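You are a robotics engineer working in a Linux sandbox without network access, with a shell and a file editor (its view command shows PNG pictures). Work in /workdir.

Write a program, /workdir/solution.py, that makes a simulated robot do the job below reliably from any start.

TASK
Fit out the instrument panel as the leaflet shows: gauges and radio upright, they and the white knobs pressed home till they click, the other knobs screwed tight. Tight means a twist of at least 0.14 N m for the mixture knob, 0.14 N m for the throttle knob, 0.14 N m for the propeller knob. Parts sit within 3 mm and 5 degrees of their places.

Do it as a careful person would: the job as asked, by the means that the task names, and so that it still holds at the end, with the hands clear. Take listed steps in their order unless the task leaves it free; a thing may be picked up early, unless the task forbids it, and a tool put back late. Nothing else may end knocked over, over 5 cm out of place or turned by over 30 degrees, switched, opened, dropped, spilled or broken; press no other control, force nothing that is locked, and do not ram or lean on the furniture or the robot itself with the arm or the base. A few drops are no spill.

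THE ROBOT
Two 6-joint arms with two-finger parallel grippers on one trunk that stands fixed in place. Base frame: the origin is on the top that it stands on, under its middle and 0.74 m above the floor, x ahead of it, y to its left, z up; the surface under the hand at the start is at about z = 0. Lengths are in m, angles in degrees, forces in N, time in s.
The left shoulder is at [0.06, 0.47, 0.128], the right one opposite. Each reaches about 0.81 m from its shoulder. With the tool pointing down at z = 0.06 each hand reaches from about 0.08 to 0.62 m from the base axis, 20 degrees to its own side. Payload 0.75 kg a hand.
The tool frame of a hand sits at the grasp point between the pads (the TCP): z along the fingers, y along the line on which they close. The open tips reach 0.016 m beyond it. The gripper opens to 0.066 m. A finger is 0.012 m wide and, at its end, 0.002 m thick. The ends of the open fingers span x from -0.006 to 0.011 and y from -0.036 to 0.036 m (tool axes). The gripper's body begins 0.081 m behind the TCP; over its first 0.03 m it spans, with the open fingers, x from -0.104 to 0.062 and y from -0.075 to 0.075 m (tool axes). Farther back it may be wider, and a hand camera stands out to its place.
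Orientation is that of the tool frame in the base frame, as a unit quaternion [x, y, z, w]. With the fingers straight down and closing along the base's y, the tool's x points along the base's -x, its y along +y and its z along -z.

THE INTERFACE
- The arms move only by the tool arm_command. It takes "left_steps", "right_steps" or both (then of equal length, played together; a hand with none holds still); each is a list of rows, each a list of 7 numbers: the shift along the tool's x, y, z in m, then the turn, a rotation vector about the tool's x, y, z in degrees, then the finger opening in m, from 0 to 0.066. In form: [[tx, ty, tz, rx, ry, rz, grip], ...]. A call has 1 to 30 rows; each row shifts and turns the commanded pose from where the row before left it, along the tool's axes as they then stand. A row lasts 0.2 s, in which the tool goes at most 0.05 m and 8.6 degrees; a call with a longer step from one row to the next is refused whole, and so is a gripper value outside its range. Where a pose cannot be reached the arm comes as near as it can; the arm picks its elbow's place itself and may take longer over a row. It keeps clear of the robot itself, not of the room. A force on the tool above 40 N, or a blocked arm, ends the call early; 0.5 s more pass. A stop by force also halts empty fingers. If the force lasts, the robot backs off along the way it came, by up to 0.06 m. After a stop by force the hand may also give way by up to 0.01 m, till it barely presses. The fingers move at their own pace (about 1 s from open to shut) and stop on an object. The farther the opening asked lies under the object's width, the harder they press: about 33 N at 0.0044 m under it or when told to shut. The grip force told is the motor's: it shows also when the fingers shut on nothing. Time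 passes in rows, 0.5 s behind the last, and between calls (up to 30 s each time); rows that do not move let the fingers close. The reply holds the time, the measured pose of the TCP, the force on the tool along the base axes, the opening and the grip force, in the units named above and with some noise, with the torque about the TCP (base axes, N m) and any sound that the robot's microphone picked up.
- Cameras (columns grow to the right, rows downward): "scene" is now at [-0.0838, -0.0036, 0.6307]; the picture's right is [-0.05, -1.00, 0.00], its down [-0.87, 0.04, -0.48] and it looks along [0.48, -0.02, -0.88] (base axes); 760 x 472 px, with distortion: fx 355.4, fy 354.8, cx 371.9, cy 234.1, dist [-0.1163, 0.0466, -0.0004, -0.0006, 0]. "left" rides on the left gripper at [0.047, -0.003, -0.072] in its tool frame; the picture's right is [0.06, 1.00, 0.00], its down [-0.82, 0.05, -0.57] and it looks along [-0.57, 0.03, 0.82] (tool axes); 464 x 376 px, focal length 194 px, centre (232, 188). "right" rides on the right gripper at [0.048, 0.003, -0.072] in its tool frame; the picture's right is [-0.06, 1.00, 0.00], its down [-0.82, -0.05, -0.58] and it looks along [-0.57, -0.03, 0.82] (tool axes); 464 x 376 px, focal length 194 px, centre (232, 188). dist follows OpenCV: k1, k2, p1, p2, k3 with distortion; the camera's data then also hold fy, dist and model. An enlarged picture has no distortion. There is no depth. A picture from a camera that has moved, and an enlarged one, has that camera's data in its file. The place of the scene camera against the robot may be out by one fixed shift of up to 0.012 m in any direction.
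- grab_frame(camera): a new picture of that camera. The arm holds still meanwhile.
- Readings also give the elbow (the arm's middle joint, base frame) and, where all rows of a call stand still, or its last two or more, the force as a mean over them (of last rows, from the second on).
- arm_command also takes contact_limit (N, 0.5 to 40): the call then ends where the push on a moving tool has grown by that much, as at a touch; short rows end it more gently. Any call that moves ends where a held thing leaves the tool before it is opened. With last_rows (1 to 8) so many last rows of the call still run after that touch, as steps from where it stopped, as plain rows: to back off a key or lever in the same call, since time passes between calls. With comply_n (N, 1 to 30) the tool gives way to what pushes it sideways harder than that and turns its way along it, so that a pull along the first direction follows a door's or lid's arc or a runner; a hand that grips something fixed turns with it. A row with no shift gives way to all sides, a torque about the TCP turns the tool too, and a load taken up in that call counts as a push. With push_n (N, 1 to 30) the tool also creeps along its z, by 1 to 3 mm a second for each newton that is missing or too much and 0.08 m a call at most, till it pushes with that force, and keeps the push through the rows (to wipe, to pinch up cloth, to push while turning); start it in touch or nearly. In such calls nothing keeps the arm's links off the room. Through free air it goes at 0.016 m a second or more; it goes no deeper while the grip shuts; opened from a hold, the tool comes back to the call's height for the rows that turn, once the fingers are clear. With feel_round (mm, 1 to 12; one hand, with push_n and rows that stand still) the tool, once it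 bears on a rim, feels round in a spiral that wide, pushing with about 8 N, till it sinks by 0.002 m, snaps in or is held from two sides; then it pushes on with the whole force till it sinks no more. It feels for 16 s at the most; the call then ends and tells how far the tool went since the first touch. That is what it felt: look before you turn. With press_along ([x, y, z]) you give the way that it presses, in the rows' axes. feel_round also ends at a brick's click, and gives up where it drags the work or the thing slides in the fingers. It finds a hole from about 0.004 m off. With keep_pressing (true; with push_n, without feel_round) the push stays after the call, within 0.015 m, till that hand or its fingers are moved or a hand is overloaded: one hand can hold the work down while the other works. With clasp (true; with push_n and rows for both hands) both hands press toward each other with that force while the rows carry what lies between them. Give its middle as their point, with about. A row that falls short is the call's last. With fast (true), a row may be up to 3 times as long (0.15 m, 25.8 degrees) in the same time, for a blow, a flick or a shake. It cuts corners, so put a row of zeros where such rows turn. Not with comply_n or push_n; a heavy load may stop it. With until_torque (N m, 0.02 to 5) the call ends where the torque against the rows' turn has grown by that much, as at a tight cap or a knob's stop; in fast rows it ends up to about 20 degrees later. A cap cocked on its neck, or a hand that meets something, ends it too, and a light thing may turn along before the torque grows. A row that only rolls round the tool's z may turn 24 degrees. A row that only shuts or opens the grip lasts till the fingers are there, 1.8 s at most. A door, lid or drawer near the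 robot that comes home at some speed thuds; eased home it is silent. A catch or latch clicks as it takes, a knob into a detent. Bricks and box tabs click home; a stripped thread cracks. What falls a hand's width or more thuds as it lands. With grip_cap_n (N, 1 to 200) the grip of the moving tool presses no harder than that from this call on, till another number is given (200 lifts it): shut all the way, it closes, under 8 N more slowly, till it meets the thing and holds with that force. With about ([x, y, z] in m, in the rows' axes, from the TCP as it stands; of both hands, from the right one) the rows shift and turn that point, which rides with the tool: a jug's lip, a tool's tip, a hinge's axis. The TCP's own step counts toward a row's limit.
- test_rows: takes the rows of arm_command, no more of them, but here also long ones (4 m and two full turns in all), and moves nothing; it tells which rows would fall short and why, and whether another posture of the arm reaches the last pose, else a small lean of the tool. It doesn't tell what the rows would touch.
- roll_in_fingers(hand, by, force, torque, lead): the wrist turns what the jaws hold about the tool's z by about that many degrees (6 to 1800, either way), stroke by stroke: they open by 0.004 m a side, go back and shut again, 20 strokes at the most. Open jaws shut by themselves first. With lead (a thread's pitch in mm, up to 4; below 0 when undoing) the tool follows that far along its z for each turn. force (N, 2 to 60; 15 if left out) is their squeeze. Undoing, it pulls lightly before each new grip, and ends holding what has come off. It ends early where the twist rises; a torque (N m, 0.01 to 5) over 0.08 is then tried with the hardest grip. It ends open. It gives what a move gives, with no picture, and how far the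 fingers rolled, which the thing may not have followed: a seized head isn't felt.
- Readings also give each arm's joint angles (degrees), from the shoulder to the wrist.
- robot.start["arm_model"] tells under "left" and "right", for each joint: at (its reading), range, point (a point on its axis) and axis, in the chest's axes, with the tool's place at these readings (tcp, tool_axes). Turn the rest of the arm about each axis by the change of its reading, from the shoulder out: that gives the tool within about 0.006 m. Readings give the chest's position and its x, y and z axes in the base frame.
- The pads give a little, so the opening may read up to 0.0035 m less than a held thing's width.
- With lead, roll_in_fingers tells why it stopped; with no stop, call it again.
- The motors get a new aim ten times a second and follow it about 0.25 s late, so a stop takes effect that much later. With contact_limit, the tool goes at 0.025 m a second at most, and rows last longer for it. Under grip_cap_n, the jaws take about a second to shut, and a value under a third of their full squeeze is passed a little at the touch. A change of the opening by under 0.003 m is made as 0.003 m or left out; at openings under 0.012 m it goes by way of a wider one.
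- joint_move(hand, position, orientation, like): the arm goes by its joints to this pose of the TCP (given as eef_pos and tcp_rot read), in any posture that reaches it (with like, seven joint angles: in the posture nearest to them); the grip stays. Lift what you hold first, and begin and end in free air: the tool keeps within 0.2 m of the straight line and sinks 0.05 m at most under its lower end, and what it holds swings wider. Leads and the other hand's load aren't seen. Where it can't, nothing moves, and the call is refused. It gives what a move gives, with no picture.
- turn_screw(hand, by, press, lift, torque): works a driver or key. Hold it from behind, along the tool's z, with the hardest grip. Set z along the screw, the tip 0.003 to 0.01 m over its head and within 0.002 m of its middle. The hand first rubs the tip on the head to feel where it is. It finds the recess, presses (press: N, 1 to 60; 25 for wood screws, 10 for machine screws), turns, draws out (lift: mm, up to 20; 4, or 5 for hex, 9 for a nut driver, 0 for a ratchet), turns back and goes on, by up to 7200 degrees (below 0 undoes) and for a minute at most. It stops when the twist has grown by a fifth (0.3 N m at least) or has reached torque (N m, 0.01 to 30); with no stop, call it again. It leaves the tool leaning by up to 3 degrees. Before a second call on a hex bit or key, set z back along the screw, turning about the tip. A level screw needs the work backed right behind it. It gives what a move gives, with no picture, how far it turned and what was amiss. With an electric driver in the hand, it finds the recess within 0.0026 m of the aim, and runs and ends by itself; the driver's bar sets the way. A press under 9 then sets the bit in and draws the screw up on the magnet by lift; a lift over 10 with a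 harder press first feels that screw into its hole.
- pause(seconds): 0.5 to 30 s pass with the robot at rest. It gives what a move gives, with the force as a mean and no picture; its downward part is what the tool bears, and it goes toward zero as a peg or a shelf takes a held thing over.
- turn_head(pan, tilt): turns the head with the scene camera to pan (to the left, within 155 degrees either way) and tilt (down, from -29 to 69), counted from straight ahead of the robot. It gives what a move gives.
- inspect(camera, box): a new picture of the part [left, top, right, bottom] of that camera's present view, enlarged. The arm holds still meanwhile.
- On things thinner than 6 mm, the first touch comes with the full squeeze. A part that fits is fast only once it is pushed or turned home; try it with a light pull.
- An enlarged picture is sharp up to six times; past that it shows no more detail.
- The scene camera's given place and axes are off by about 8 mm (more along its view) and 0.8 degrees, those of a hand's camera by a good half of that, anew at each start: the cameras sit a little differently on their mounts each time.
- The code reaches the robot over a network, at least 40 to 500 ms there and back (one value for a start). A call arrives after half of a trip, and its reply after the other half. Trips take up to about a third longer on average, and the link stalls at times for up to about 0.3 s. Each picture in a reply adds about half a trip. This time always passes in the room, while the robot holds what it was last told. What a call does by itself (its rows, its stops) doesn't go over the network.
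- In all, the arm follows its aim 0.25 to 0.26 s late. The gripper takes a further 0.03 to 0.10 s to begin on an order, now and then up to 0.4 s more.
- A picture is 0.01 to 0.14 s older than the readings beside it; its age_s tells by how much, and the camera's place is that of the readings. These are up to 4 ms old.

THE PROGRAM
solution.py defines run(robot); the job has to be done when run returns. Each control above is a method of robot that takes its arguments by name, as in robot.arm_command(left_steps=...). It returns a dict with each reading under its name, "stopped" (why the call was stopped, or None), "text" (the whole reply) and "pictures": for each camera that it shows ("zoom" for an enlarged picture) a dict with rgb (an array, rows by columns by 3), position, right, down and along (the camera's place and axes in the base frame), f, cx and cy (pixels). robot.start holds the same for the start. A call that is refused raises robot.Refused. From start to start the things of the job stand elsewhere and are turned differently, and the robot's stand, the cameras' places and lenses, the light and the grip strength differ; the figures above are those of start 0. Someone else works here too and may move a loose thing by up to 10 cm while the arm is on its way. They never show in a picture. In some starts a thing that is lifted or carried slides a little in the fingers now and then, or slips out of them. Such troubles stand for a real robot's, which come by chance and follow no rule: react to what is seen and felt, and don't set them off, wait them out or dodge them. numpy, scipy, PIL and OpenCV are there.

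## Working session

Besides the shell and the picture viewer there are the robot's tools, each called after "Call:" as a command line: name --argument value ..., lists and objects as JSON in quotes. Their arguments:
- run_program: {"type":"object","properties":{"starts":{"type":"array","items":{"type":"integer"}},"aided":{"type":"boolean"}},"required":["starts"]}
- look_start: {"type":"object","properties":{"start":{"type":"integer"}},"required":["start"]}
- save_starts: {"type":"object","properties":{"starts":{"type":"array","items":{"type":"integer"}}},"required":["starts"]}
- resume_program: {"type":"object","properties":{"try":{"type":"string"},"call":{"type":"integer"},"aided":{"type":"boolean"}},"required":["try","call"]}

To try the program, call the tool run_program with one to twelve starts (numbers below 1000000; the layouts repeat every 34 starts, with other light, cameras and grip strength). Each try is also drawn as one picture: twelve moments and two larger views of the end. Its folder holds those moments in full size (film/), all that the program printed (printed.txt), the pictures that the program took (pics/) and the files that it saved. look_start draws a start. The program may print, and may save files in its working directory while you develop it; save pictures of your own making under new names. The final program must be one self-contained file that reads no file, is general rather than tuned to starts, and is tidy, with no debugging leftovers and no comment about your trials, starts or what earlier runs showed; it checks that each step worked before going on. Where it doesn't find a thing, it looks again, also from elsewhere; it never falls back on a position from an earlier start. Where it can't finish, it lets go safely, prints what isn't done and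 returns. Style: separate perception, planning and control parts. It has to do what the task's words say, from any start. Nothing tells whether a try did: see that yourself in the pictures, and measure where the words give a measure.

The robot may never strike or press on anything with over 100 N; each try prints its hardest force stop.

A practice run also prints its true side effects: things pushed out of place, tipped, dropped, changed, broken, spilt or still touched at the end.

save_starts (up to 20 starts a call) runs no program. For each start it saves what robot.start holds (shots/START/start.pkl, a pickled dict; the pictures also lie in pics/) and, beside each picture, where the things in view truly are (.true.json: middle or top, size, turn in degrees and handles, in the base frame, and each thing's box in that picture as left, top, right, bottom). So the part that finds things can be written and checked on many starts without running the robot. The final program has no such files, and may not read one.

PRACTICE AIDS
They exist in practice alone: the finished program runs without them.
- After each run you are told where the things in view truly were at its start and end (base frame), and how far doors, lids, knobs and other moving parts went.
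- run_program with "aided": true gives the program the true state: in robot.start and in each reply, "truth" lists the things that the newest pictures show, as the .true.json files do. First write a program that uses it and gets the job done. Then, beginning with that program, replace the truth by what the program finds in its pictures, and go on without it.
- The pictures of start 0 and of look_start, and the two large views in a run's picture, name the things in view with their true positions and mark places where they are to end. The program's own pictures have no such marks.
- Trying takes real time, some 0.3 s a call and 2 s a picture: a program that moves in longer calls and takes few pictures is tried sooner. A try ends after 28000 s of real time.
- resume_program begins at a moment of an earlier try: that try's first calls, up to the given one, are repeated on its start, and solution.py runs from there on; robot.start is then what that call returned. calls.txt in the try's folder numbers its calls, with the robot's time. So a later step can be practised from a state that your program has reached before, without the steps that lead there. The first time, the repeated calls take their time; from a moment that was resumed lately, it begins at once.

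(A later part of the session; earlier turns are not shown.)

```bash
cd /workdir; ls; ls dev src runs 2>/dev/null; wc -l src/*.py dev/*.py
```

```text
dev
pics
runs
shots
solution.py
src
start0
tmp
dev:
atlas.py
build.py
calscene.py
camerr.py
camerr_005_start0.pkl
camerr_006_start1.pkl
common.py
dialposes.pkl
dials.py
exp2.py
exp3.py
exp4.py
exp5.py
exp6.py
exp7.py
expbase.py
explib.py
fing.py
fit1.py
fit2.py
fit3.py
kin0.py
lib.py
log.py
mont.py
pan1.py
pan2.py
panel_ortho.png
panels.pkl
rl.py
scene_005_start0.pkl
scene_006_start1.pkl
t_dims.py
t_knob.py
t_panel.py
trk.py

runs:
002_start1
004_start0
005_start0
006_start1
007_start0
007_start1
007_start2
007_start3
007_start4
007_start5
008_start1
009_start0
010_start0
011_start0

src:
00_head.py
10_geometry.py
20_sight.py
30_things.py
35_finding.py
40_kinematics.py
45_calibration.py
50_planning.py
60_arm.py
65_head.py
90_sheet.py
    14 src/00_head.py
    87 src/10_geometry.py
   244 src/20_sight.py
   195 src/30_things.py
    79 src/35_finding.py
    58 src/40_kinematics.py
    41 src/45_calibration.py
    76 src/50_planning.py
   121 src/60_arm.py
    30 src/65_head.py
   166 src/90_sheet.py
    33 dev/atlas.py
    12 dev/build.py
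    19 dev/calscene.py
    21 dev/camerr.py
    30 dev/common.py
    22 dev/dials.py
    45 dev/exp2.py
    27 dev/exp3.py
    17 dev/exp4.py
    41 dev/exp5.py
   103 dev/exp6.py
    73 dev/exp7.py
    44 dev/expbase.py
    66 dev/explib.py
    24 dev/fing.py
    22 dev/fit1.py
    15 dev/fit2.py
    12 dev/fit3.py
    26 dev/kin0.py
  1131 dev/lib.py
    33 dev/log.py
    11 dev/mont.py
     6 dev/pan1.py
    40 dev/pan2.py
    28 dev/rl.py
    11 dev/t_dims.py
    19 dev/t_knob.py
    11 dev/t_panel.py
    65 dev/trk.py
  3118 total
```

```bash
cd /workdir; cat src/00_head.py src/10_geometry.py src/20_sight.py
```

```text
"""Fit out the instrument panel: six gauges, the radio, two white knobs and three screw knobs.

Perception finds the panel and the parts with the scene camera and measures them with the hand cameras.
Planning picks an arm, a grasp and a free path. Control moves the soft arms and seats each part.
"""
import base64
import itertools
import math
from dataclasses import dataclass, field

import cv2
import numpy as np
from scipy.optimize import least_squares
from scipy.spatial.transform import Rotation
# ======================================================================================
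# Geometry: poses are 4 x 4 matrices, lengths metres, angles degrees unless said otherwise
# ======================================================================================

X, Y, Z = np.eye(3)


def pose(xyz=(0, 0, 0), rotvec=(0, 0, 0)):
    """Pose from a position and a rotation vector in radians."""
    result = np.eye(4)
    result[:3, :3] = cv2.Rodrigues(np.array(rotvec, float))[0]
    result[:3, 3] = xyz
    return result


def shift(x=0.0, y=0.0, z=0.0):
    return pose((x, y, z))


def turn(axis, degrees):
    return pose(rotvec=np.multiply(axis, math.radians(degrees)))


def inverse(frame):
    result = np.eye(4)
    result[:3, :3] = frame[:3, :3].T
    result[:3, 3] = -frame[:3, :3].T @ frame[:3, 3]
    return result


def placed(frame, points):
    """Points of a frame, expressed in the frame's parent."""
    return np.asarray(points, float) @ frame[:3, :3].T + frame[:3, 3]


def six(frame):
    """Position and rotation vector (radians) of a pose as one vector."""
    return np.r_[frame[:3, 3], Rotation.from_matrix(frame[:3, :3]).as_rotvec()]


def unit(vector):
    return np.asarray(vector, float) / max(np.linalg.norm(vector), 1e-12)


def wrapped(degrees):
    return (degrees + 180.0) % 360.0 - 180.0


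def yaw_of(frame):
    return math.degrees(math.atan2(frame[1, 0], frame[0, 0]))


def angle_between(a, b):
    return math.degrees(math.acos(np.clip(unit(a) @ unit(b), -1, 1)))


def lean_of(frame):
    """Angle between a frame's z axis and the vertical."""
    return angle_between(frame[:3, 2], Z)


def upright(xyz, yaw=0.0):
    return pose(xyz, (0, 0, math.radians(yaw)))


def swung(frame, z_axis):
    """The frame turned the shortest way about its origin until its z lies along z_axis."""
    result = turn(unit(np.cross(frame[:3, 2], z_axis)), angle_between(frame[:3, 2], z_axis)) @ frame
    result[:3, 3] = frame[:3, 3]
    return result


def gap(a, b):
    """Distance and angle between two poses."""
    difference = six(inverse(a) @ b)
    return np.linalg.norm(difference[:3]), math.degrees(np.linalg.norm(difference[3:]))


def between(start, end, step):
    """Poses on the straight way from start to end, at most step metres and 300 step degrees apart."""
    distance, angle = gap(start, end)
    change = six(inverse(start) @ end)
    count = 1 + int(max(distance, angle / 300) / step)
    return [start @ pose(change[:3] * k / count, change[3:] * k / count) for k in range(1, count + 1)]


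FINGERS_DOWN = turn(Y, 180)
# ======================================================================================
# Perception: pictures, printed artwork, outlines and pose fitting
# ======================================================================================

def camera_pose(picture):
    """The camera's pose as the robot reads it."""
    frame = pose(picture["position"])
    frame[:3, :3] = Rotation.from_matrix(np.c_[picture["right"], picture["down"], picture["along"]]).as_matrix()
    return frame


class Sight:
    """A picture and the pose of its camera in the world."""

    def __init__(self, picture, frame, blind=None):
        self.rgb = np.asarray(picture["rgb"], np.float32)
        self.size = np.array(self.rgb.shape[1::-1])
        self.frame = frame
        self.focal = np.array([picture["f"], picture.get("fy", picture["f"])])
        self.centre = np.array([picture["cx"], picture["cy"]]) - 0.5
        self.lens = picture.get("dist", (0, 0, 0, 0))[:4]
        self.light = np.percentile(self.rgb[::4, ::4, 1], 90).clip(100, 200) / 200
        self.likenesses = {}
        self.clear = np.ones(self.rgb.shape[:2], np.float32)
        for body in blind or ():
            self.cover(body)

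    def project(self, points):
        """Pixels of world points; points behind the camera land far outside the picture."""
        local = placed(inverse(self.frame), points)
        flat = np.clip(local[..., :2] / np.maximum(local[..., 2:], 1e-4), -3, 3)
        x, y = flat[..., 0], flat[..., 1]
        k1, k2, p1, p2 = self.lens
        r2 = x * x + y * y
        radial = 1 + k1 * r2 + k2 * r2 * r2
        bent = np.stack([x * radial + 2 * p1 * x * y + p2 * (r2 + 2 * x * x),
                         y * radial + 2 * p2 * x * y + p1 * (r2 + 2 * y * y)], -1)
        return self.centre + self.focal * bent

    def read(self, image, pixels, border=cv2.BORDER_REPLICATE):
        """Values of an image of this view at a grid or a list of pixels."""
        grid = np.asarray(pixels, np.float32)
        values = cv2.remap(image, grid.reshape(-1, grid.shape[-2], 2), None, cv2.INTER_LINEAR, borderMode=border)
        return values.reshape(grid.shape[:-1] + image.shape[2:])

    def shows(self, pixels):
        return self.read(self.clear, pixels, cv2.BORDER_CONSTANT) > 0.99

    def cover(self, corners):
        """Mark what a convex body hides."""
        hull = cv2.convexHull(np.round(self.project(corners)).astype(np.int32))
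        cv2.fillConvexPoly(self.clear, hull, 0.0)

    def footprint(self, frame):
        """Pixels per metre along a frame's x and y, as a 2 x 2 matrix."""
        pixels = self.project(placed(frame, [(0, 0, 0), (0.001, 0, 0), (0, 0.001, 0)]))
        return (pixels[1:] - pixels[0]).T / 0.001

    def flattened(self, frame, columns, rows, pitch, image=None):
        """The frame's xy plane seen square on, and the picture's pixels for it."""
        pixels = self.project(placed(frame, lattice(columns, rows, pitch)))
        return self.read(self.rgb if image is None else image, pixels), pixels


def enlarged(robot, camera, whole, points):
    """An enlarged picture of world points, given the camera's whole view."""
    pixels = whole.project(points)
    low = np.clip(pixels.min(0), 0, whole.size - 40)
    high = np.clip(pixels.max(0), low + 40, whole.size)
    return robot.inspect(camera=camera, box=[int(value) for value in (*low, *high)])["pictures"]["zoom"]


def lattice(columns, rows, pitch):
    """Points of a picture that lies centred on the xy plane, y up."""
    xs, ys = (np.arange(columns) - (columns - 1) / 2) * pitch, ((rows - 1) / 2 - np.arange(rows)) * pitch
    return np.stack(np.broadcast_arrays(xs[None], ys[:, None], 0.0), -1)


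class Artwork:
    """A printed patch of the sheet."""

    PITCH = 1 / 3000
    sheet = None

    def __init__(self, left, top, width, height):
        self.cut = np.s_[top:top + height, left:left + width]
        self.tiles = {}

    @property
    def image(self):
        if Artwork.sheet is None:
            coded = np.frombuffer(base64.b64decode(SHEET), np.uint8)
            Artwork.sheet = cv2.imdecode(coded, cv2.IMREAD_COLOR)[..., ::-1].astype(np.float32)
        return Artwork.sheet[self.cut]

    def tile(self, x, y, width, height, pitch, yaw=0.0):
        """Part of the artwork as a camera with that pitch on it would show it."""
        key = (x, y, width, height, pitch, yaw)
        if key not in self.tiles:
            soft = cv2.GaussianBlur(self.image, (0, 0), 0.55 * pitch / self.PITCH, borderType=cv2.BORDER_REPLICATE)
            points = placed(upright((x, y, 0), -yaw), lattice(round(width / pitch), round(height / pitch), pitch))
            pixels = points[..., :2] * (1, -1) / self.PITCH + (np.array(soft.shape[1::-1]) - 1) / 2
            self.tiles[key] = cv2.remap(soft, pixels.astype(np.float32), None, cv2.INTER_LINEAR,
                                        borderMode=cv2.BORDER_REPLICATE)
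        return self.tiles[key]


def peak_offset(before, at, after):
    """Where the parabola through three neighbouring values peaks."""
    bend = before - 2 * at + after
    return np.clip(0.5 * (before - after) / np.minimum(bend, -1e-6), -1, 1)


class Print:
    """Artwork at a place on a thing, measured tile by tile. A mark is (point, pixel, weight)."""

    def __init__(self, artwork, centre, tiles):
        self.artwork, self.centre, self.tiles = artwork, np.array(centre, float), tiles

    def marks(self, sight, frame, reach):
        results = [self.match(sight, frame, tile, reach) for tile in self.tiles]
        return [result for result in results if result], sum(result is not None for result in results)

    def match(self, sight, frame, tile, reach):
        """A mark; False where the tile is in view but not there; None where it cannot be judged."""
        x, y, width, height = tile
        point = self.centre + (x, y, 0)
        spot = frame @ pose(point)
        rim = placed(spot, [(u * width / 2, v * height / 2, 0) for u, v in ((0, 0), (1, 0), (-1, 0), (0, 1), (0, -1))])
        facing = angle_between(sight.frame[:3, 3] - spot[:3, 3], spot[:3, 2])
        if facing > 72 or not sight.shows(sight.project(rim)).all():
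            return None
        scale = sight.footprint(spot)
        grain = abs(np.linalg.det(scale)) ** -0.5
        pitch = Artwork.PITCH * 2 ** (max(0, math.floor(2 * math.log2(grain / Artwork.PITCH))) / 2)
        if min(width, height) < 5 * pitch:
            return None
        pattern = self.artwork.tile(x, y, width, height, pitch)
        if pattern.std((0, 1)).max() < 12:
            return None
        margin = max(2, math.ceil(reach / pitch)) + 1
        seen, _ = sight.flattened(spot, pattern.shape[1] + 2 * margin, pattern.shape[0] + 2 * margin, pitch)
        scores = cv2.matchTemplate(seen, pattern, cv2.TM_CCOEFF_NORMED)
        _, score, _, (column, row) = cv2.minMaxLoc(scores[1:-1, 1:-1])
        if score < 0.7:
            return False
        found = np.array([column + 1 + peak_offset(*scores[row + 1, column:column + 3]) - margin,
                          margin - row - 1 - peak_offset(*scores[row:row + 3, column + 1]), 0]) * pitch
        down, right = np.gradient(pattern, axis=(0, 1))
        slopes = np.c_[right.ravel(), -down.ravel()]
        strengths, axes = np.linalg.eigh(slopes.T @ slopes)
        sharpness = axes * np.sqrt(2 * np.maximum(strengths, 0) / strengths.sum()) @ axes.T
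        return point, sight.project(placed(spot, found)), sharpness @ np.linalg.inv(scale) / (0.2 * max(pitch, grain))


class Edges:
    """Edges of a thing, found where a mix of the colours drops from the thing to what lies behind it."""

    def __init__(self, mix, contrast, segments):
        self.mix, self.contrast, self.segments = np.array(mix, np.float32), contrast, np.array(segments, float)

    def border(self, sight, frame):
        """The edges as pairs of ends, running clockwise round the thing in the picture."""
        return self.segments

    def marks(self, sight, frame, reach):
        ends = self.border(sight, frame)
        pixels = sight.project(placed(frame, ends))
        lengths = np.minimum(np.linalg.norm(pixels[:, 1] - pixels[:, 0], axis=1), 2000)
        passed = np.r_[0, np.cumsum(lengths)]
        stations = np.linspace(0, passed[-1], int(np.clip(passed[-1] / 3, 12, 90)), endpoint=False) + 1e-3
        index = np.minimum(np.searchsorted(passed, stations) - 1, len(ends) - 1)
        part = ((stations - passed[index]) / np.maximum(lengths[index], 1e-3))[:, None]
        points = ends[index, 0] * (1 - part) + ends[index, 1] * part
        along = (pixels[index, 1] - pixels[index, 0]) / np.maximum(lengths[index], 1e-3)[:, None]
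        outward = along[:, ::-1] * (1, -1)
        centres = sight.project(placed(frame, points))
        scale = sight.focal[0] / np.linalg.norm(placed(frame, points.mean(0)) - sight.frame[:3, 3])
        span = max(2.0, reach * scale)
        steps = np.arange(-span - 2, span + 2.01, 0.5)
        probes = centres[:, None] + steps[None, :, None] * outward[:, None]
        visible = sight.shows(centres[:, None] + np.array([-2, 2])[None, :, None] * outward[:, None]).all(1)
        profile = sum(sight.read(sight.rgb, probes + side * along[:, None]) for side in (-1, 0, 1)) @ self.mix / 3
        drop = profile[:, :-6] - profile[:, 6:]
        best = (drop[:, 1:-1] * (1 - 0.4 * (steps[4:-4] / span) ** 2)).argmax(1) + 1
        before, at, after = (drop[np.arange(len(drop)), best + k] for k in (-1, 0, 1))
        found = centres + (steps[best + 3] + 0.5 * peak_offset(before, at, after))[:, None] * outward
        good = visible & (at > self.contrast * sight.light) & (at >= np.maximum(before, after) - 1)
        blur = max(0.35, 0.00012 * scale)
        return [(points[i], found[i], np.outer(outward[i], outward[i]) / blur) for i in np.flatnonzero(good)], \
            int(visible.sum())


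class Outline(Edges):
    """The silhouette of a convex body, given by its corners."""

    def border(self, sight, frame):
        pixels = sight.project(placed(frame, self.segments)).astype(np.float32)
        ring = self.segments[cv2.convexHull(pixels, returnPoints=False).ravel()]
        return np.stack([ring, np.roll(ring, -1, 0)], 1)


@dataclass
class Fit:
    """A measured pose, how many of the marks in view agree with it, and how well they pin it down."""
    frame: np.ndarray
    agreeing: int
    in_view: int
    information: np.ndarray

    @property
    def share(self):
        return self.agreeing / max(self.in_view, 1)


def fit_pose(sights, frame, features, reaches, spread):
    """Refine a pose on its features. spread is the doubt about it: metres and degrees along its own axes."""
    spread = np.r_[spread[:3], np.radians(spread[3:])]
    change, agreeing, in_view, information = np.zeros(6), 0, 0, np.zeros((6, 6))
    for reach in reaches:
        groups, in_view = [], 0
        for sight in sights:
            results = [feature.marks(sight, frame @ pose(change[:3], change[3:]), reach) for feature in features]
            in_view += sum(count for _, count in results)
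            marks = [mark for found, _ in results for mark in found]
            if marks:
                groups.append((sight, *map(np.array, zip(*marks))))
        if not groups:
            return Fit(frame, 0, in_view, np.zeros((6, 6)))

        def misses(values):
            moved = frame @ pose(values[:3], values[3:])
            return np.concatenate([np.einsum("nij,nj->ni", weights, sight.project(placed(moved, points)) - pixels)
                                   for sight, points, pixels, weights in groups])

        for softness in (30, 10, 4, 2, 2, 2):
            miss = misses(change)
            trust = (1 + (miss ** 2).sum(1, keepdims=True) / softness ** 2) ** -0.5
            slopes = np.array([((misses(change + 1e-5 * axis) - miss) * trust).ravel() / 1e-5 for axis in np.eye(6)])
            information = slopes @ slopes.T
            pull = slopes @ (miss * trust).ravel() + change / spread ** 2
            change = change - np.linalg.solve(information + np.diag(spread ** -2.0), pull)
        agreeing = int((np.linalg.norm(misses(change), axis=1) < 4).sum())
    return Fit(frame @ pose(change[:3], change[3:]), agreeing, in_view, information)
```

```bash
cd /workdir; cat src/30_things.py src/35_finding.py src/40_kinematics.py
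```

```text
# ======================================================================================
# Perception: what the things look like and what room they take
# ======================================================================================

# Mixes of red, green and blue in which things of each colour stand out.
MIXES = {"black": (-0.4, -0.4, -0.2), "red": (1, -1, 0), "blue": (-1, 0, 1), "white": (0, 0, 1)}


def ring(radius, z, count=24):
    angles = np.linspace(0, 2 * np.pi, count, endpoint=False)
    return np.c_[radius * np.cos(angles), radius * np.sin(angles), np.full(count, z)]


@dataclass
class Solid:
    """A box or a cylinder about the origin of a frame."""
    frame: np.ndarray
    half: tuple
    is_round: bool = False

    def at(self, frame):
        return Solid(frame @ self.frame, self.half, self.is_round)

    def corners(self, margin=0.0):
        x, y, z = np.add(self.half, margin)
        if self.is_round:
            return placed(self.frame, np.r_[ring(x, -z, 12), ring(x, z, 12)])
        return placed(self.frame, list(itertools.product((-x, x), (-y, y), (-z, z))))

    def distance(self, points):
        local = np.abs(placed(inverse(self.frame), points))
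        if self.is_round:
            beyond = np.stack([np.hypot(local[..., 0], local[..., 1]), local[..., 2]], -1) - self.half[1:]
        else:
            beyond = local - self.half
        return np.linalg.norm(np.maximum(beyond, 0), axis=-1) + np.minimum(beyond.max(-1), 0)


def box(width, depth, bottom, top, x=0.0, y=0.0):
    return Solid(shift(x, y, (bottom + top) / 2), (width / 2, depth / 2, (top - bottom) / 2))


def post(radius, bottom, top, x=0.0, y=0.0):
    return Solid(shift(x, y, (bottom + top) / 2), (radius, radius, (top - bottom) / 2), True)


class Panel:
    """The panel's frame lies at the middle of its top: x to the right and y up, as its labels read."""

    HEIGHT, WIDTH, DEPTH = 0.051, 0.330, 0.235
    HOLE, SLOT = (0.0457, 0.0457), (0.1007, 0.0267)
    SHAFT_TOP = 0.0305
    # Name: the place's x and y, its label's y and width.
    PLACES = {
        "airspeed": (-0.118, 0.076, 0.041, 0.040), "horizon": (-0.042, 0.076, 0.041, 0.038),
        "altitude": (0.034, 0.076, 0.041, 0.038), "turn": (-0.118, -0.002, -0.037, 0.024),
        "heading": (-0.042, -0.002, -0.037, 0.038), "climb": (0.034, -0.002, -0.037, 0.028),
        "radio": (-0.042, -0.078, -0.1055, 0.028), "throttle": (0.122, 0.074, 0.047, 0.042),
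        "propeller": (0.122, 0.004, -0.023, 0.046), "mixture": (0.122, -0.066, -0.093, 0.038)}

    def __init__(self):
        self.frame = None
        self.words, self.letters = [], []
        for index, (x, _, y, width) in enumerate(self.PLACES.values()):
            artwork = Artwork(144 * (index % 6), 144 + 42 * (index // 6), 144, 42)
            self.words.append(Print(artwork, (x, y, 0), [(0, 0, width + 0.002, 0.014)]))
            self.letters.append(Print(artwork, (x, y, 0), [(k * width / 3, 0, width / 3 + 0.002, 0.013)
                                                           for k in (-1, 0, 1)]))

    def place(self, name, z=0.0):
        return shift(*self.PLACES[name][:2], z)

    def solids(self):
        shafts = [post(0.005, 0, self.SHAFT_TOP, *self.PLACES[name][:2]) for name in list(self.PLACES)[7:]]
        return [solid.at(self.frame) for solid in (box(self.WIDTH, self.DEPTH, -self.HEIGHT, 0),
                                                   box(self.WIDTH + 0.044, 0.026, -self.HEIGHT, -0.042), *shafts)]

    def measure(self, sights, frame, reach, spread):
        if reach > 0.003:
            frame = fit_pose(sights, frame, self.words, (reach, reach / 3), spread).frame
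        return fit_pose(sights, frame, self.letters, (0.002, 0.001), spread)


class Hand:
    """The gripper in its tool frame."""

    TIP = 0.016
    OPEN = 0.066
    # Corners of the finger on the +y side, y counted from its pad.
    FINGER = np.array([(0.008, 0, TIP), (-0.002, 0, TIP), (0.008, 0.002, TIP), (-0.002, 0.002, TIP),
                       (0.019, 0.006, -0.036), (-0.022, 0.006, -0.036), (0.019, 0.025, -0.036),
                       (-0.018, 0.025, -0.036)])
    ROOT = np.array(list(itertools.product((-0.028, 0.028), (0.006, 0.036), (-0.036, -0.085))))
    BODY = [box(0.075, 0.15, -0.13, -0.081, x=-0.002), box(0.07, 0.05, -0.135, -0.081, x=-0.07),
            box(0.026, 0.026, -0.095, -0.062, x=0.05)]
    TIP_EDGES = np.array([[(0.0154, 0.0179, -0.0196), (0.0084, 0.0025, 0.0152)],
                          [(0.007, 0, 0.0159), (-0.0008, 0, 0.016)],
                          [(-0.0016, 0.0001, 0.0142), (-0.0136, 0.0035, -0.0166)]])

    @staticmethod
    def both_sides(points, opening):
        return [(points + (0, opening / 2, 0)) * (1, side, 1) for side in (-1, 1)]

    @classmethod
    def fingers(cls, opening):
        """The convex pieces that hide things from the hand's camera."""
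        root = cls.ROOT * (1, 1, 0) + (0, 0, -0.04)
        return cls.both_sides(cls.FINGER, opening) + cls.both_sides(np.r_[root, root * (0.7, 1, 1.5)], opening)

    @classmethod
    def tips(cls, opening):
        left, right = cls.both_sides(cls.TIP_EDGES, opening)
        return Edges(MIXES["black"], 25, np.r_[left, right[:, ::-1]])

    @classmethod
    def skin(cls, opening):
        """Points spread over the gripper, for judging its clearance."""
        finger = np.concatenate([cls.FINGER[:4] * (1 - t) + cls.FINGER[4:] * t for t in (0, 0.15, 0.3, 0.5, 0.75, 1)])
        finger = np.r_[finger, (finger[0::2] + finger[1::2]) / 2, cls.ROOT]
        grid = np.array(list(itertools.product((-1, 0, 1), (-1, -0.5, 0, 0.5, 1), (-1, 1))))
        return np.concatenate(cls.both_sides(finger, opening) + [placed(s.frame, grid * s.half) for s in cls.BODY])


def pinch(point, yaw, tilt, pad_middle=0.003):
    """The tool's pose with the middle of its fingertips at a point, turned and then tipped about its closing line."""
    return upright(point, yaw) @ FINGERS_DOWN @ turn(Y, tilt) @ shift(-pad_middle, 0, -Hand.TIP)


class Part:
    """A loose part. Its frame lies at the middle of its face, with z out of the face."""

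    def __init__(self, name, height, width, shape, features):
        self.name, self.height, self.width, self.shape, self.features = name, height, width, shape, features
        self.frame = None
        self.fitted = False

    def solids(self, frame=None):
        return [solid.at(self.frame if frame is None else frame) for solid in self.shape]

    def corners(self, frame=None, margin=0.0):
        return np.concatenate([solid.corners(margin) for solid in self.solids(frame)])

    def measure(self, sights, frame, reach, spread):
        reaches = [r for r in (reach, reach / 3) if r > 0.001] + [0.001, 0.001]
        return fit_pose(sights, frame, self.features, reaches, spread)


class Gauge(Part):
    HEIGHTS = {"airspeed": 0.033, "horizon": 0.045, "altitude": 0.039, "turn": 0.036, "heading": 0.042, "climb": 0.030}
    BEZEL = 0.0115

    def __init__(self, name):
        height = self.HEIGHTS[name]
        self.dial = Artwork(144 * list(self.HEIGHTS).index(name), 0, 144, 144)
        steps = (-0.0162, -0.0054, 0.0054, 0.0162)
        tiles = [(x, y, 0.016, 0.016) for x in steps for y in steps if math.hypot(x, y) < 0.02]
        super().__init__(name, height, 0.054, [box(0.054, 0.054, -self.BEZEL, 0), box(0.045, 0.045, -height, 0)],
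                         [Print(self.dial, (0, 0, 0), tiles)])

    def search(self, sight, centre, extent):
        patterns = {yaw: self.dial.tile(0, 0, 0.042, 0.042, 0.0015, yaw) for yaw in range(0, 360, 10)}
        score, yaw, position = best_match(sight, np.r_[centre, self.height], np.add(extent, 0.042), 0.0015, patterns)
        return [(score, upright(position, yaw))]


class Knob(Part):
    # Colour: radius, height, and the heights of the bevels at the top and at the foot.
    SIZES = {"white": (0.0093, 0.0145, 0.002, 0.0015), "black": (0.0138, 0.020, 0.004, 0.0045),
             "red": (0.0138, 0.020, 0.004, 0.002), "blue": (0.0138, 0.020, 0.004, 0.002)}

    def __init__(self, name, colour):
        radius, height, bevel, foot = self.SIZES[colour]
        crown = np.r_[ring(radius - 0.7 * bevel, 0), ring(radius, -bevel)]
        self.colour = colour
        self.body = crown if colour == "white" else np.r_[crown, ring(radius, foot - height)]
        outlines = [Outline(MIXES[colour], 14, body) for body in (crown, self.body)]
        super().__init__(name, height, 2 * radius, [post(radius, -height, 0)], outlines)

    def search(self, sight, centre, extent):
        return silhouette_matches(sight, centre, extent, [shift(z=self.height)], [(self.colour, self.body[::2])])


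class Radio(Part):
    BEZEL, SHAFT, SHAFTS = 0.008, 0.012, (-0.039, 0.039)
    LYING = shift(z=0.018) @ turn(X, 80)

    def __init__(self):
        bezel, case = box(0.110, 0.034, -self.BEZEL, 0), box(0.100, 0.026, -0.034, 0)
        shafts = [post(0.003, 0, self.SHAFT, x) for x in self.SHAFTS]
        super().__init__("radio", 0.034, 0.034, [bezel, case, *shafts], [Outline(MIXES["black"], 14, bezel.corners())])

    def search(self, sight, centre, extent):
        bezel, case = (solid.corners() for solid in self.shape[:2])
        postures = [turn(Z, yaw) @ self.LYING for yaw in range(0, 360, 10)]
        return silhouette_matches(sight, centre, extent, postures, [("black", bezel), ("any", np.r_[bezel, case])])
# ======================================================================================
# Perception: finding things in a picture
# ======================================================================================

def best_match(sight, centre, extent, pitch, patterns, image=None):
    """Where on a level plane one of several patterns fits best: (score, key, position)."""
    columns, rows = (round(length / pitch) for length in extent)
    flat, _ = sight.flattened(pose(centre), columns, rows, pitch, image)
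    results = []
    for key, pattern in patterns.items():
        scores = cv2.matchTemplate(flat, pattern, cv2.TM_CCOEFF_NORMED)
        _, score, _, (column, row) = cv2.minMaxLoc(scores)
        results.append((score, key, centre + lattice(*scores.shape[::-1], pitch)[row, column]))
    return max(results, key=lambda result: result[0])


def find_panel(sight):
    """The panel's rough pose, by its grey plate and its dark openings."""
    pitch, patterns = 0.003, {}
    for yaw in range(-135, -44, 3):
        x, y, _ = np.moveaxis(placed(turn(Z, -yaw), lattice(96, 124, pitch)), -1, 0)
        pattern = np.where((abs(x) < Panel.WIDTH / 2) & (abs(y) < Panel.DEPTH / 2), 0.45, 0.8)
        for name, (middle_x, middle_y, *_) in list(Panel.PLACES.items())[:7]:
            width, depth = Panel.SLOT if name == "radio" else Panel.HOLE
            pattern[(abs(x - middle_x) < width / 2) & (abs(y - middle_y) < depth / 2)] = 0.0
        patterns[yaw] = cv2.GaussianBlur(pattern.astype(np.float32), (0, 0), 1)
    shade = np.log(sight.rgb[..., 0] + 10)
    _, yaw, position = best_match(sight, np.array([0.3, 0, Panel.HEIGHT]), (0.56, 1.0), pitch, patterns, shade)
    return upright(position, yaw)


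def likeness(sight, colour):
    """How much each pixel looks like that colour and unlike the table, from 0 to 1."""
    if colour not in sight.likenesses:
        pixels = sight.rgb[::3, ::3].reshape(-1, 3) + 1
        red, green, blue = pixels.T
        tan = pixels[(blue < 0.83 * green) & (blue > 0.4 * green) & (red > 0.9 * green) & (red < 1.4 * green)
                     & (green > 70)]
        table = np.median(tan, 0) if len(tan) > 50 else np.array([200.0, 185.0, 130.0])
        red, green, blue = np.moveaxis(np.log((cv2.GaussianBlur(sight.rgb, (0, 0), 0.6) + 4) / table), -1, 0)

        def above(values, threshold, softness):
            return np.clip(0.5 + (values - threshold) / softness, 0, 1)

        plain = above(-abs(red - blue + 0.2), -0.8, 0.2) * above(green - red, -0.5, 0.2)
        looks = {"black": above(-green, 0.75, 0.3) * plain, "red": above(red - green, 0.45, 0.3),
                 "blue": above(blue - red, 0.95, 0.4), "white": above(blue - red, 0.17, 0.12) * above(blue, 0.05, 0.2)}
        looks["any"] = np.maximum(above(-green, 0.5, 0.3), above(blue - red, 0.17, 0.12))
        sight.likenesses = {name: image.astype(np.float32) for name, image in looks.items()}
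    return sight.likenesses[colour]


def silhouette_matches(sight, centre, extent, postures, bodies):
    """Poses on the table at which convex bodies fill their silhouettes with their colour and nothing around them."""
    pitch = 0.004
    spots = (lattice(round(extent[0] / pitch), round(extent[1] / pitch), pitch) + np.r_[centre, 0]).reshape(-1, 3)
    middle = sight.project(spots + placed(postures[0], bodies[0][1].mean(0)))[:, None]
    spots = spots[(sight.shows(middle) & (sight.read(likeness(sight, bodies[0][0]), middle) > 0.5))[:, 0]][:4000]
    if not len(spots):
        return []
    compass = ring(1, 0, 16)[:, :2]
    margin = 0.003 * sight.focal[0] / np.linalg.norm(spots - sight.frame[:3, 3], axis=1)[:, None, None] + 1
    scores = np.zeros((len(postures), len(spots)))
    for (index, posture), (colour, corners) in itertools.product(enumerate(postures), bodies):
        pixels = sight.project(spots[:, None] + placed(posture, corners))
        rim = np.take_along_axis(pixels, (pixels @ compass.T).argmax(1)[..., None], 1)
        outside, centres = rim + margin * compass, pixels.mean(1, keepdims=True)
        outside, rim = (np.concatenate([p, (p + np.roll(p, 1, 1)) / 2, (3 * p + np.roll(p, 1, 1)) / 4,
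                                        (p + 3 * np.roll(p, 1, 1)) / 4], 1) for p in (outside, rim))
        for probes, sign in ((0.75 * rim + 0.25 * centres, 1), (0.3 * rim + 0.7 * centres, 1), (outside, -2)):
            seen = sight.shows(probes)
            filled = (sight.read(likeness(sight, colour), probes) * seen).sum(1)
            scores[index] += sign * (filled + (3 if sign < 0 else 0)) / (seen.sum(1) + 6) / (2 * len(bodies))
    matches = []
    for spot in np.argsort(-scores.max(0))[:400]:
        frame = pose(spots[spot]) @ postures[scores[:, spot].argmax()]
        if scores[:, spot].max() > 0.25 and all(gap(frame, other)[0] > 0.025 for _, other in matches):
            matches.append((scores[:, spot].max(), frame))
    return matches
# ======================================================================================
# Planning: kinematics, clearance, paths and grasps
# ======================================================================================

class Kinematics:
    """The nominal six-joint arm: joint angles (degrees) to the pose as read, and back."""

    JOINTS = [0, 1, 3, 4, 5, 6]

    def __init__(self, start, hand):
        model = start["arm_model"][hand]
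        points = np.array(model["point"])
        upper = points[3] - points[1]
        self.sense = np.sign(model["axis"][0][2])
        self.shoulder = points[1] + start["chest position"]
        self.upper = np.linalg.norm(upper)
        self.fore = np.linalg.norm(points[5] - points[3])
        self.tool = np.linalg.norm(model["tcp"] - points[5])
        forward = np.cross(model["axis"][1], Z)
        self.crank = math.degrees(math.atan2(upper @ forward, upper[2])) - model["at"][1]
        self.limits = np.array(model["range"])[self.JOINTS]

    def chain(self, q):
        """Places of the elbow and the wrist, and the pose of the tool."""
        waist = turn(Z, self.sense * q[0])
        elbow = self.shoulder + self.upper * (waist @ turn(Y, q[1] + self.crank))[:3, 2]
        forearm = waist @ turn(Y, q[1] + q[2])
        wrist = elbow + self.fore * forearm[:3, 2]
        tool = forearm @ turn(Z, self.sense * q[3]) @ turn(Y, q[4]) @ turn(Z, self.sense * q[5])
        tool[:3, 3] = wrist + self.tool * tool[:3, 2]
        return elbow, wrist, tool

    def forward(self, q):
        return self.chain(q)[2]

    def solve(self, tool):
        """Elbow-up joint angles for a pose; a pose too far away gives the stretched arm."""
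        reach = tool[:3, 3] - self.tool * tool[:3, 2] - self.shoulder
        length, a, b = np.linalg.norm(reach), self.upper, self.fore
        waist = math.degrees(math.atan2(reach[1], reach[0]))
        at_shoulder, at_elbow = np.degrees(np.arccos(np.clip(
            [(a * a + length ** 2 - b * b) / (2 * a * length), (a * a + b * b - length ** 2) / (2 * a * b)], -1, 1)))
        shoulder = angle_between(reach, Z) - at_shoulder - self.crank
        elbow = 180 - at_elbow + self.crank
        m = inverse(turn(Z, waist) @ turn(Y, shoulder + elbow)) @ tool
        roll, pitch, twist = np.degrees([math.atan2(m[1, 2], m[0, 2]), math.acos(np.clip(m[2, 2], -1, 1)),
                                         math.atan2(m[2, 1], -m[2, 0])])
        return np.array([self.sense * waist, shoulder, elbow, self.sense * roll, pitch, self.sense * twist])

    def ease(self, q):
        """Degrees that a posture keeps from the joints' ends and from a stretched elbow or wrist."""
        ends = np.minimum(q - self.limits[:, 0], self.limits[:, 1] - q).min() - 3
        return min(ends, q[2] - self.crank - 13, q[4] - 15, 100 - abs(q[3]), 120 - abs(q[0]))

    def torques(self, q, force):
        """Joint torques (N m) that make the tool exert a force."""
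        here = self.forward(q)[:3, 3]
        return np.array([(self.forward(q + 0.01 * axis)[:3, 3] - here) @ force for axis in np.eye(6)]) / math.radians(0.01)
```

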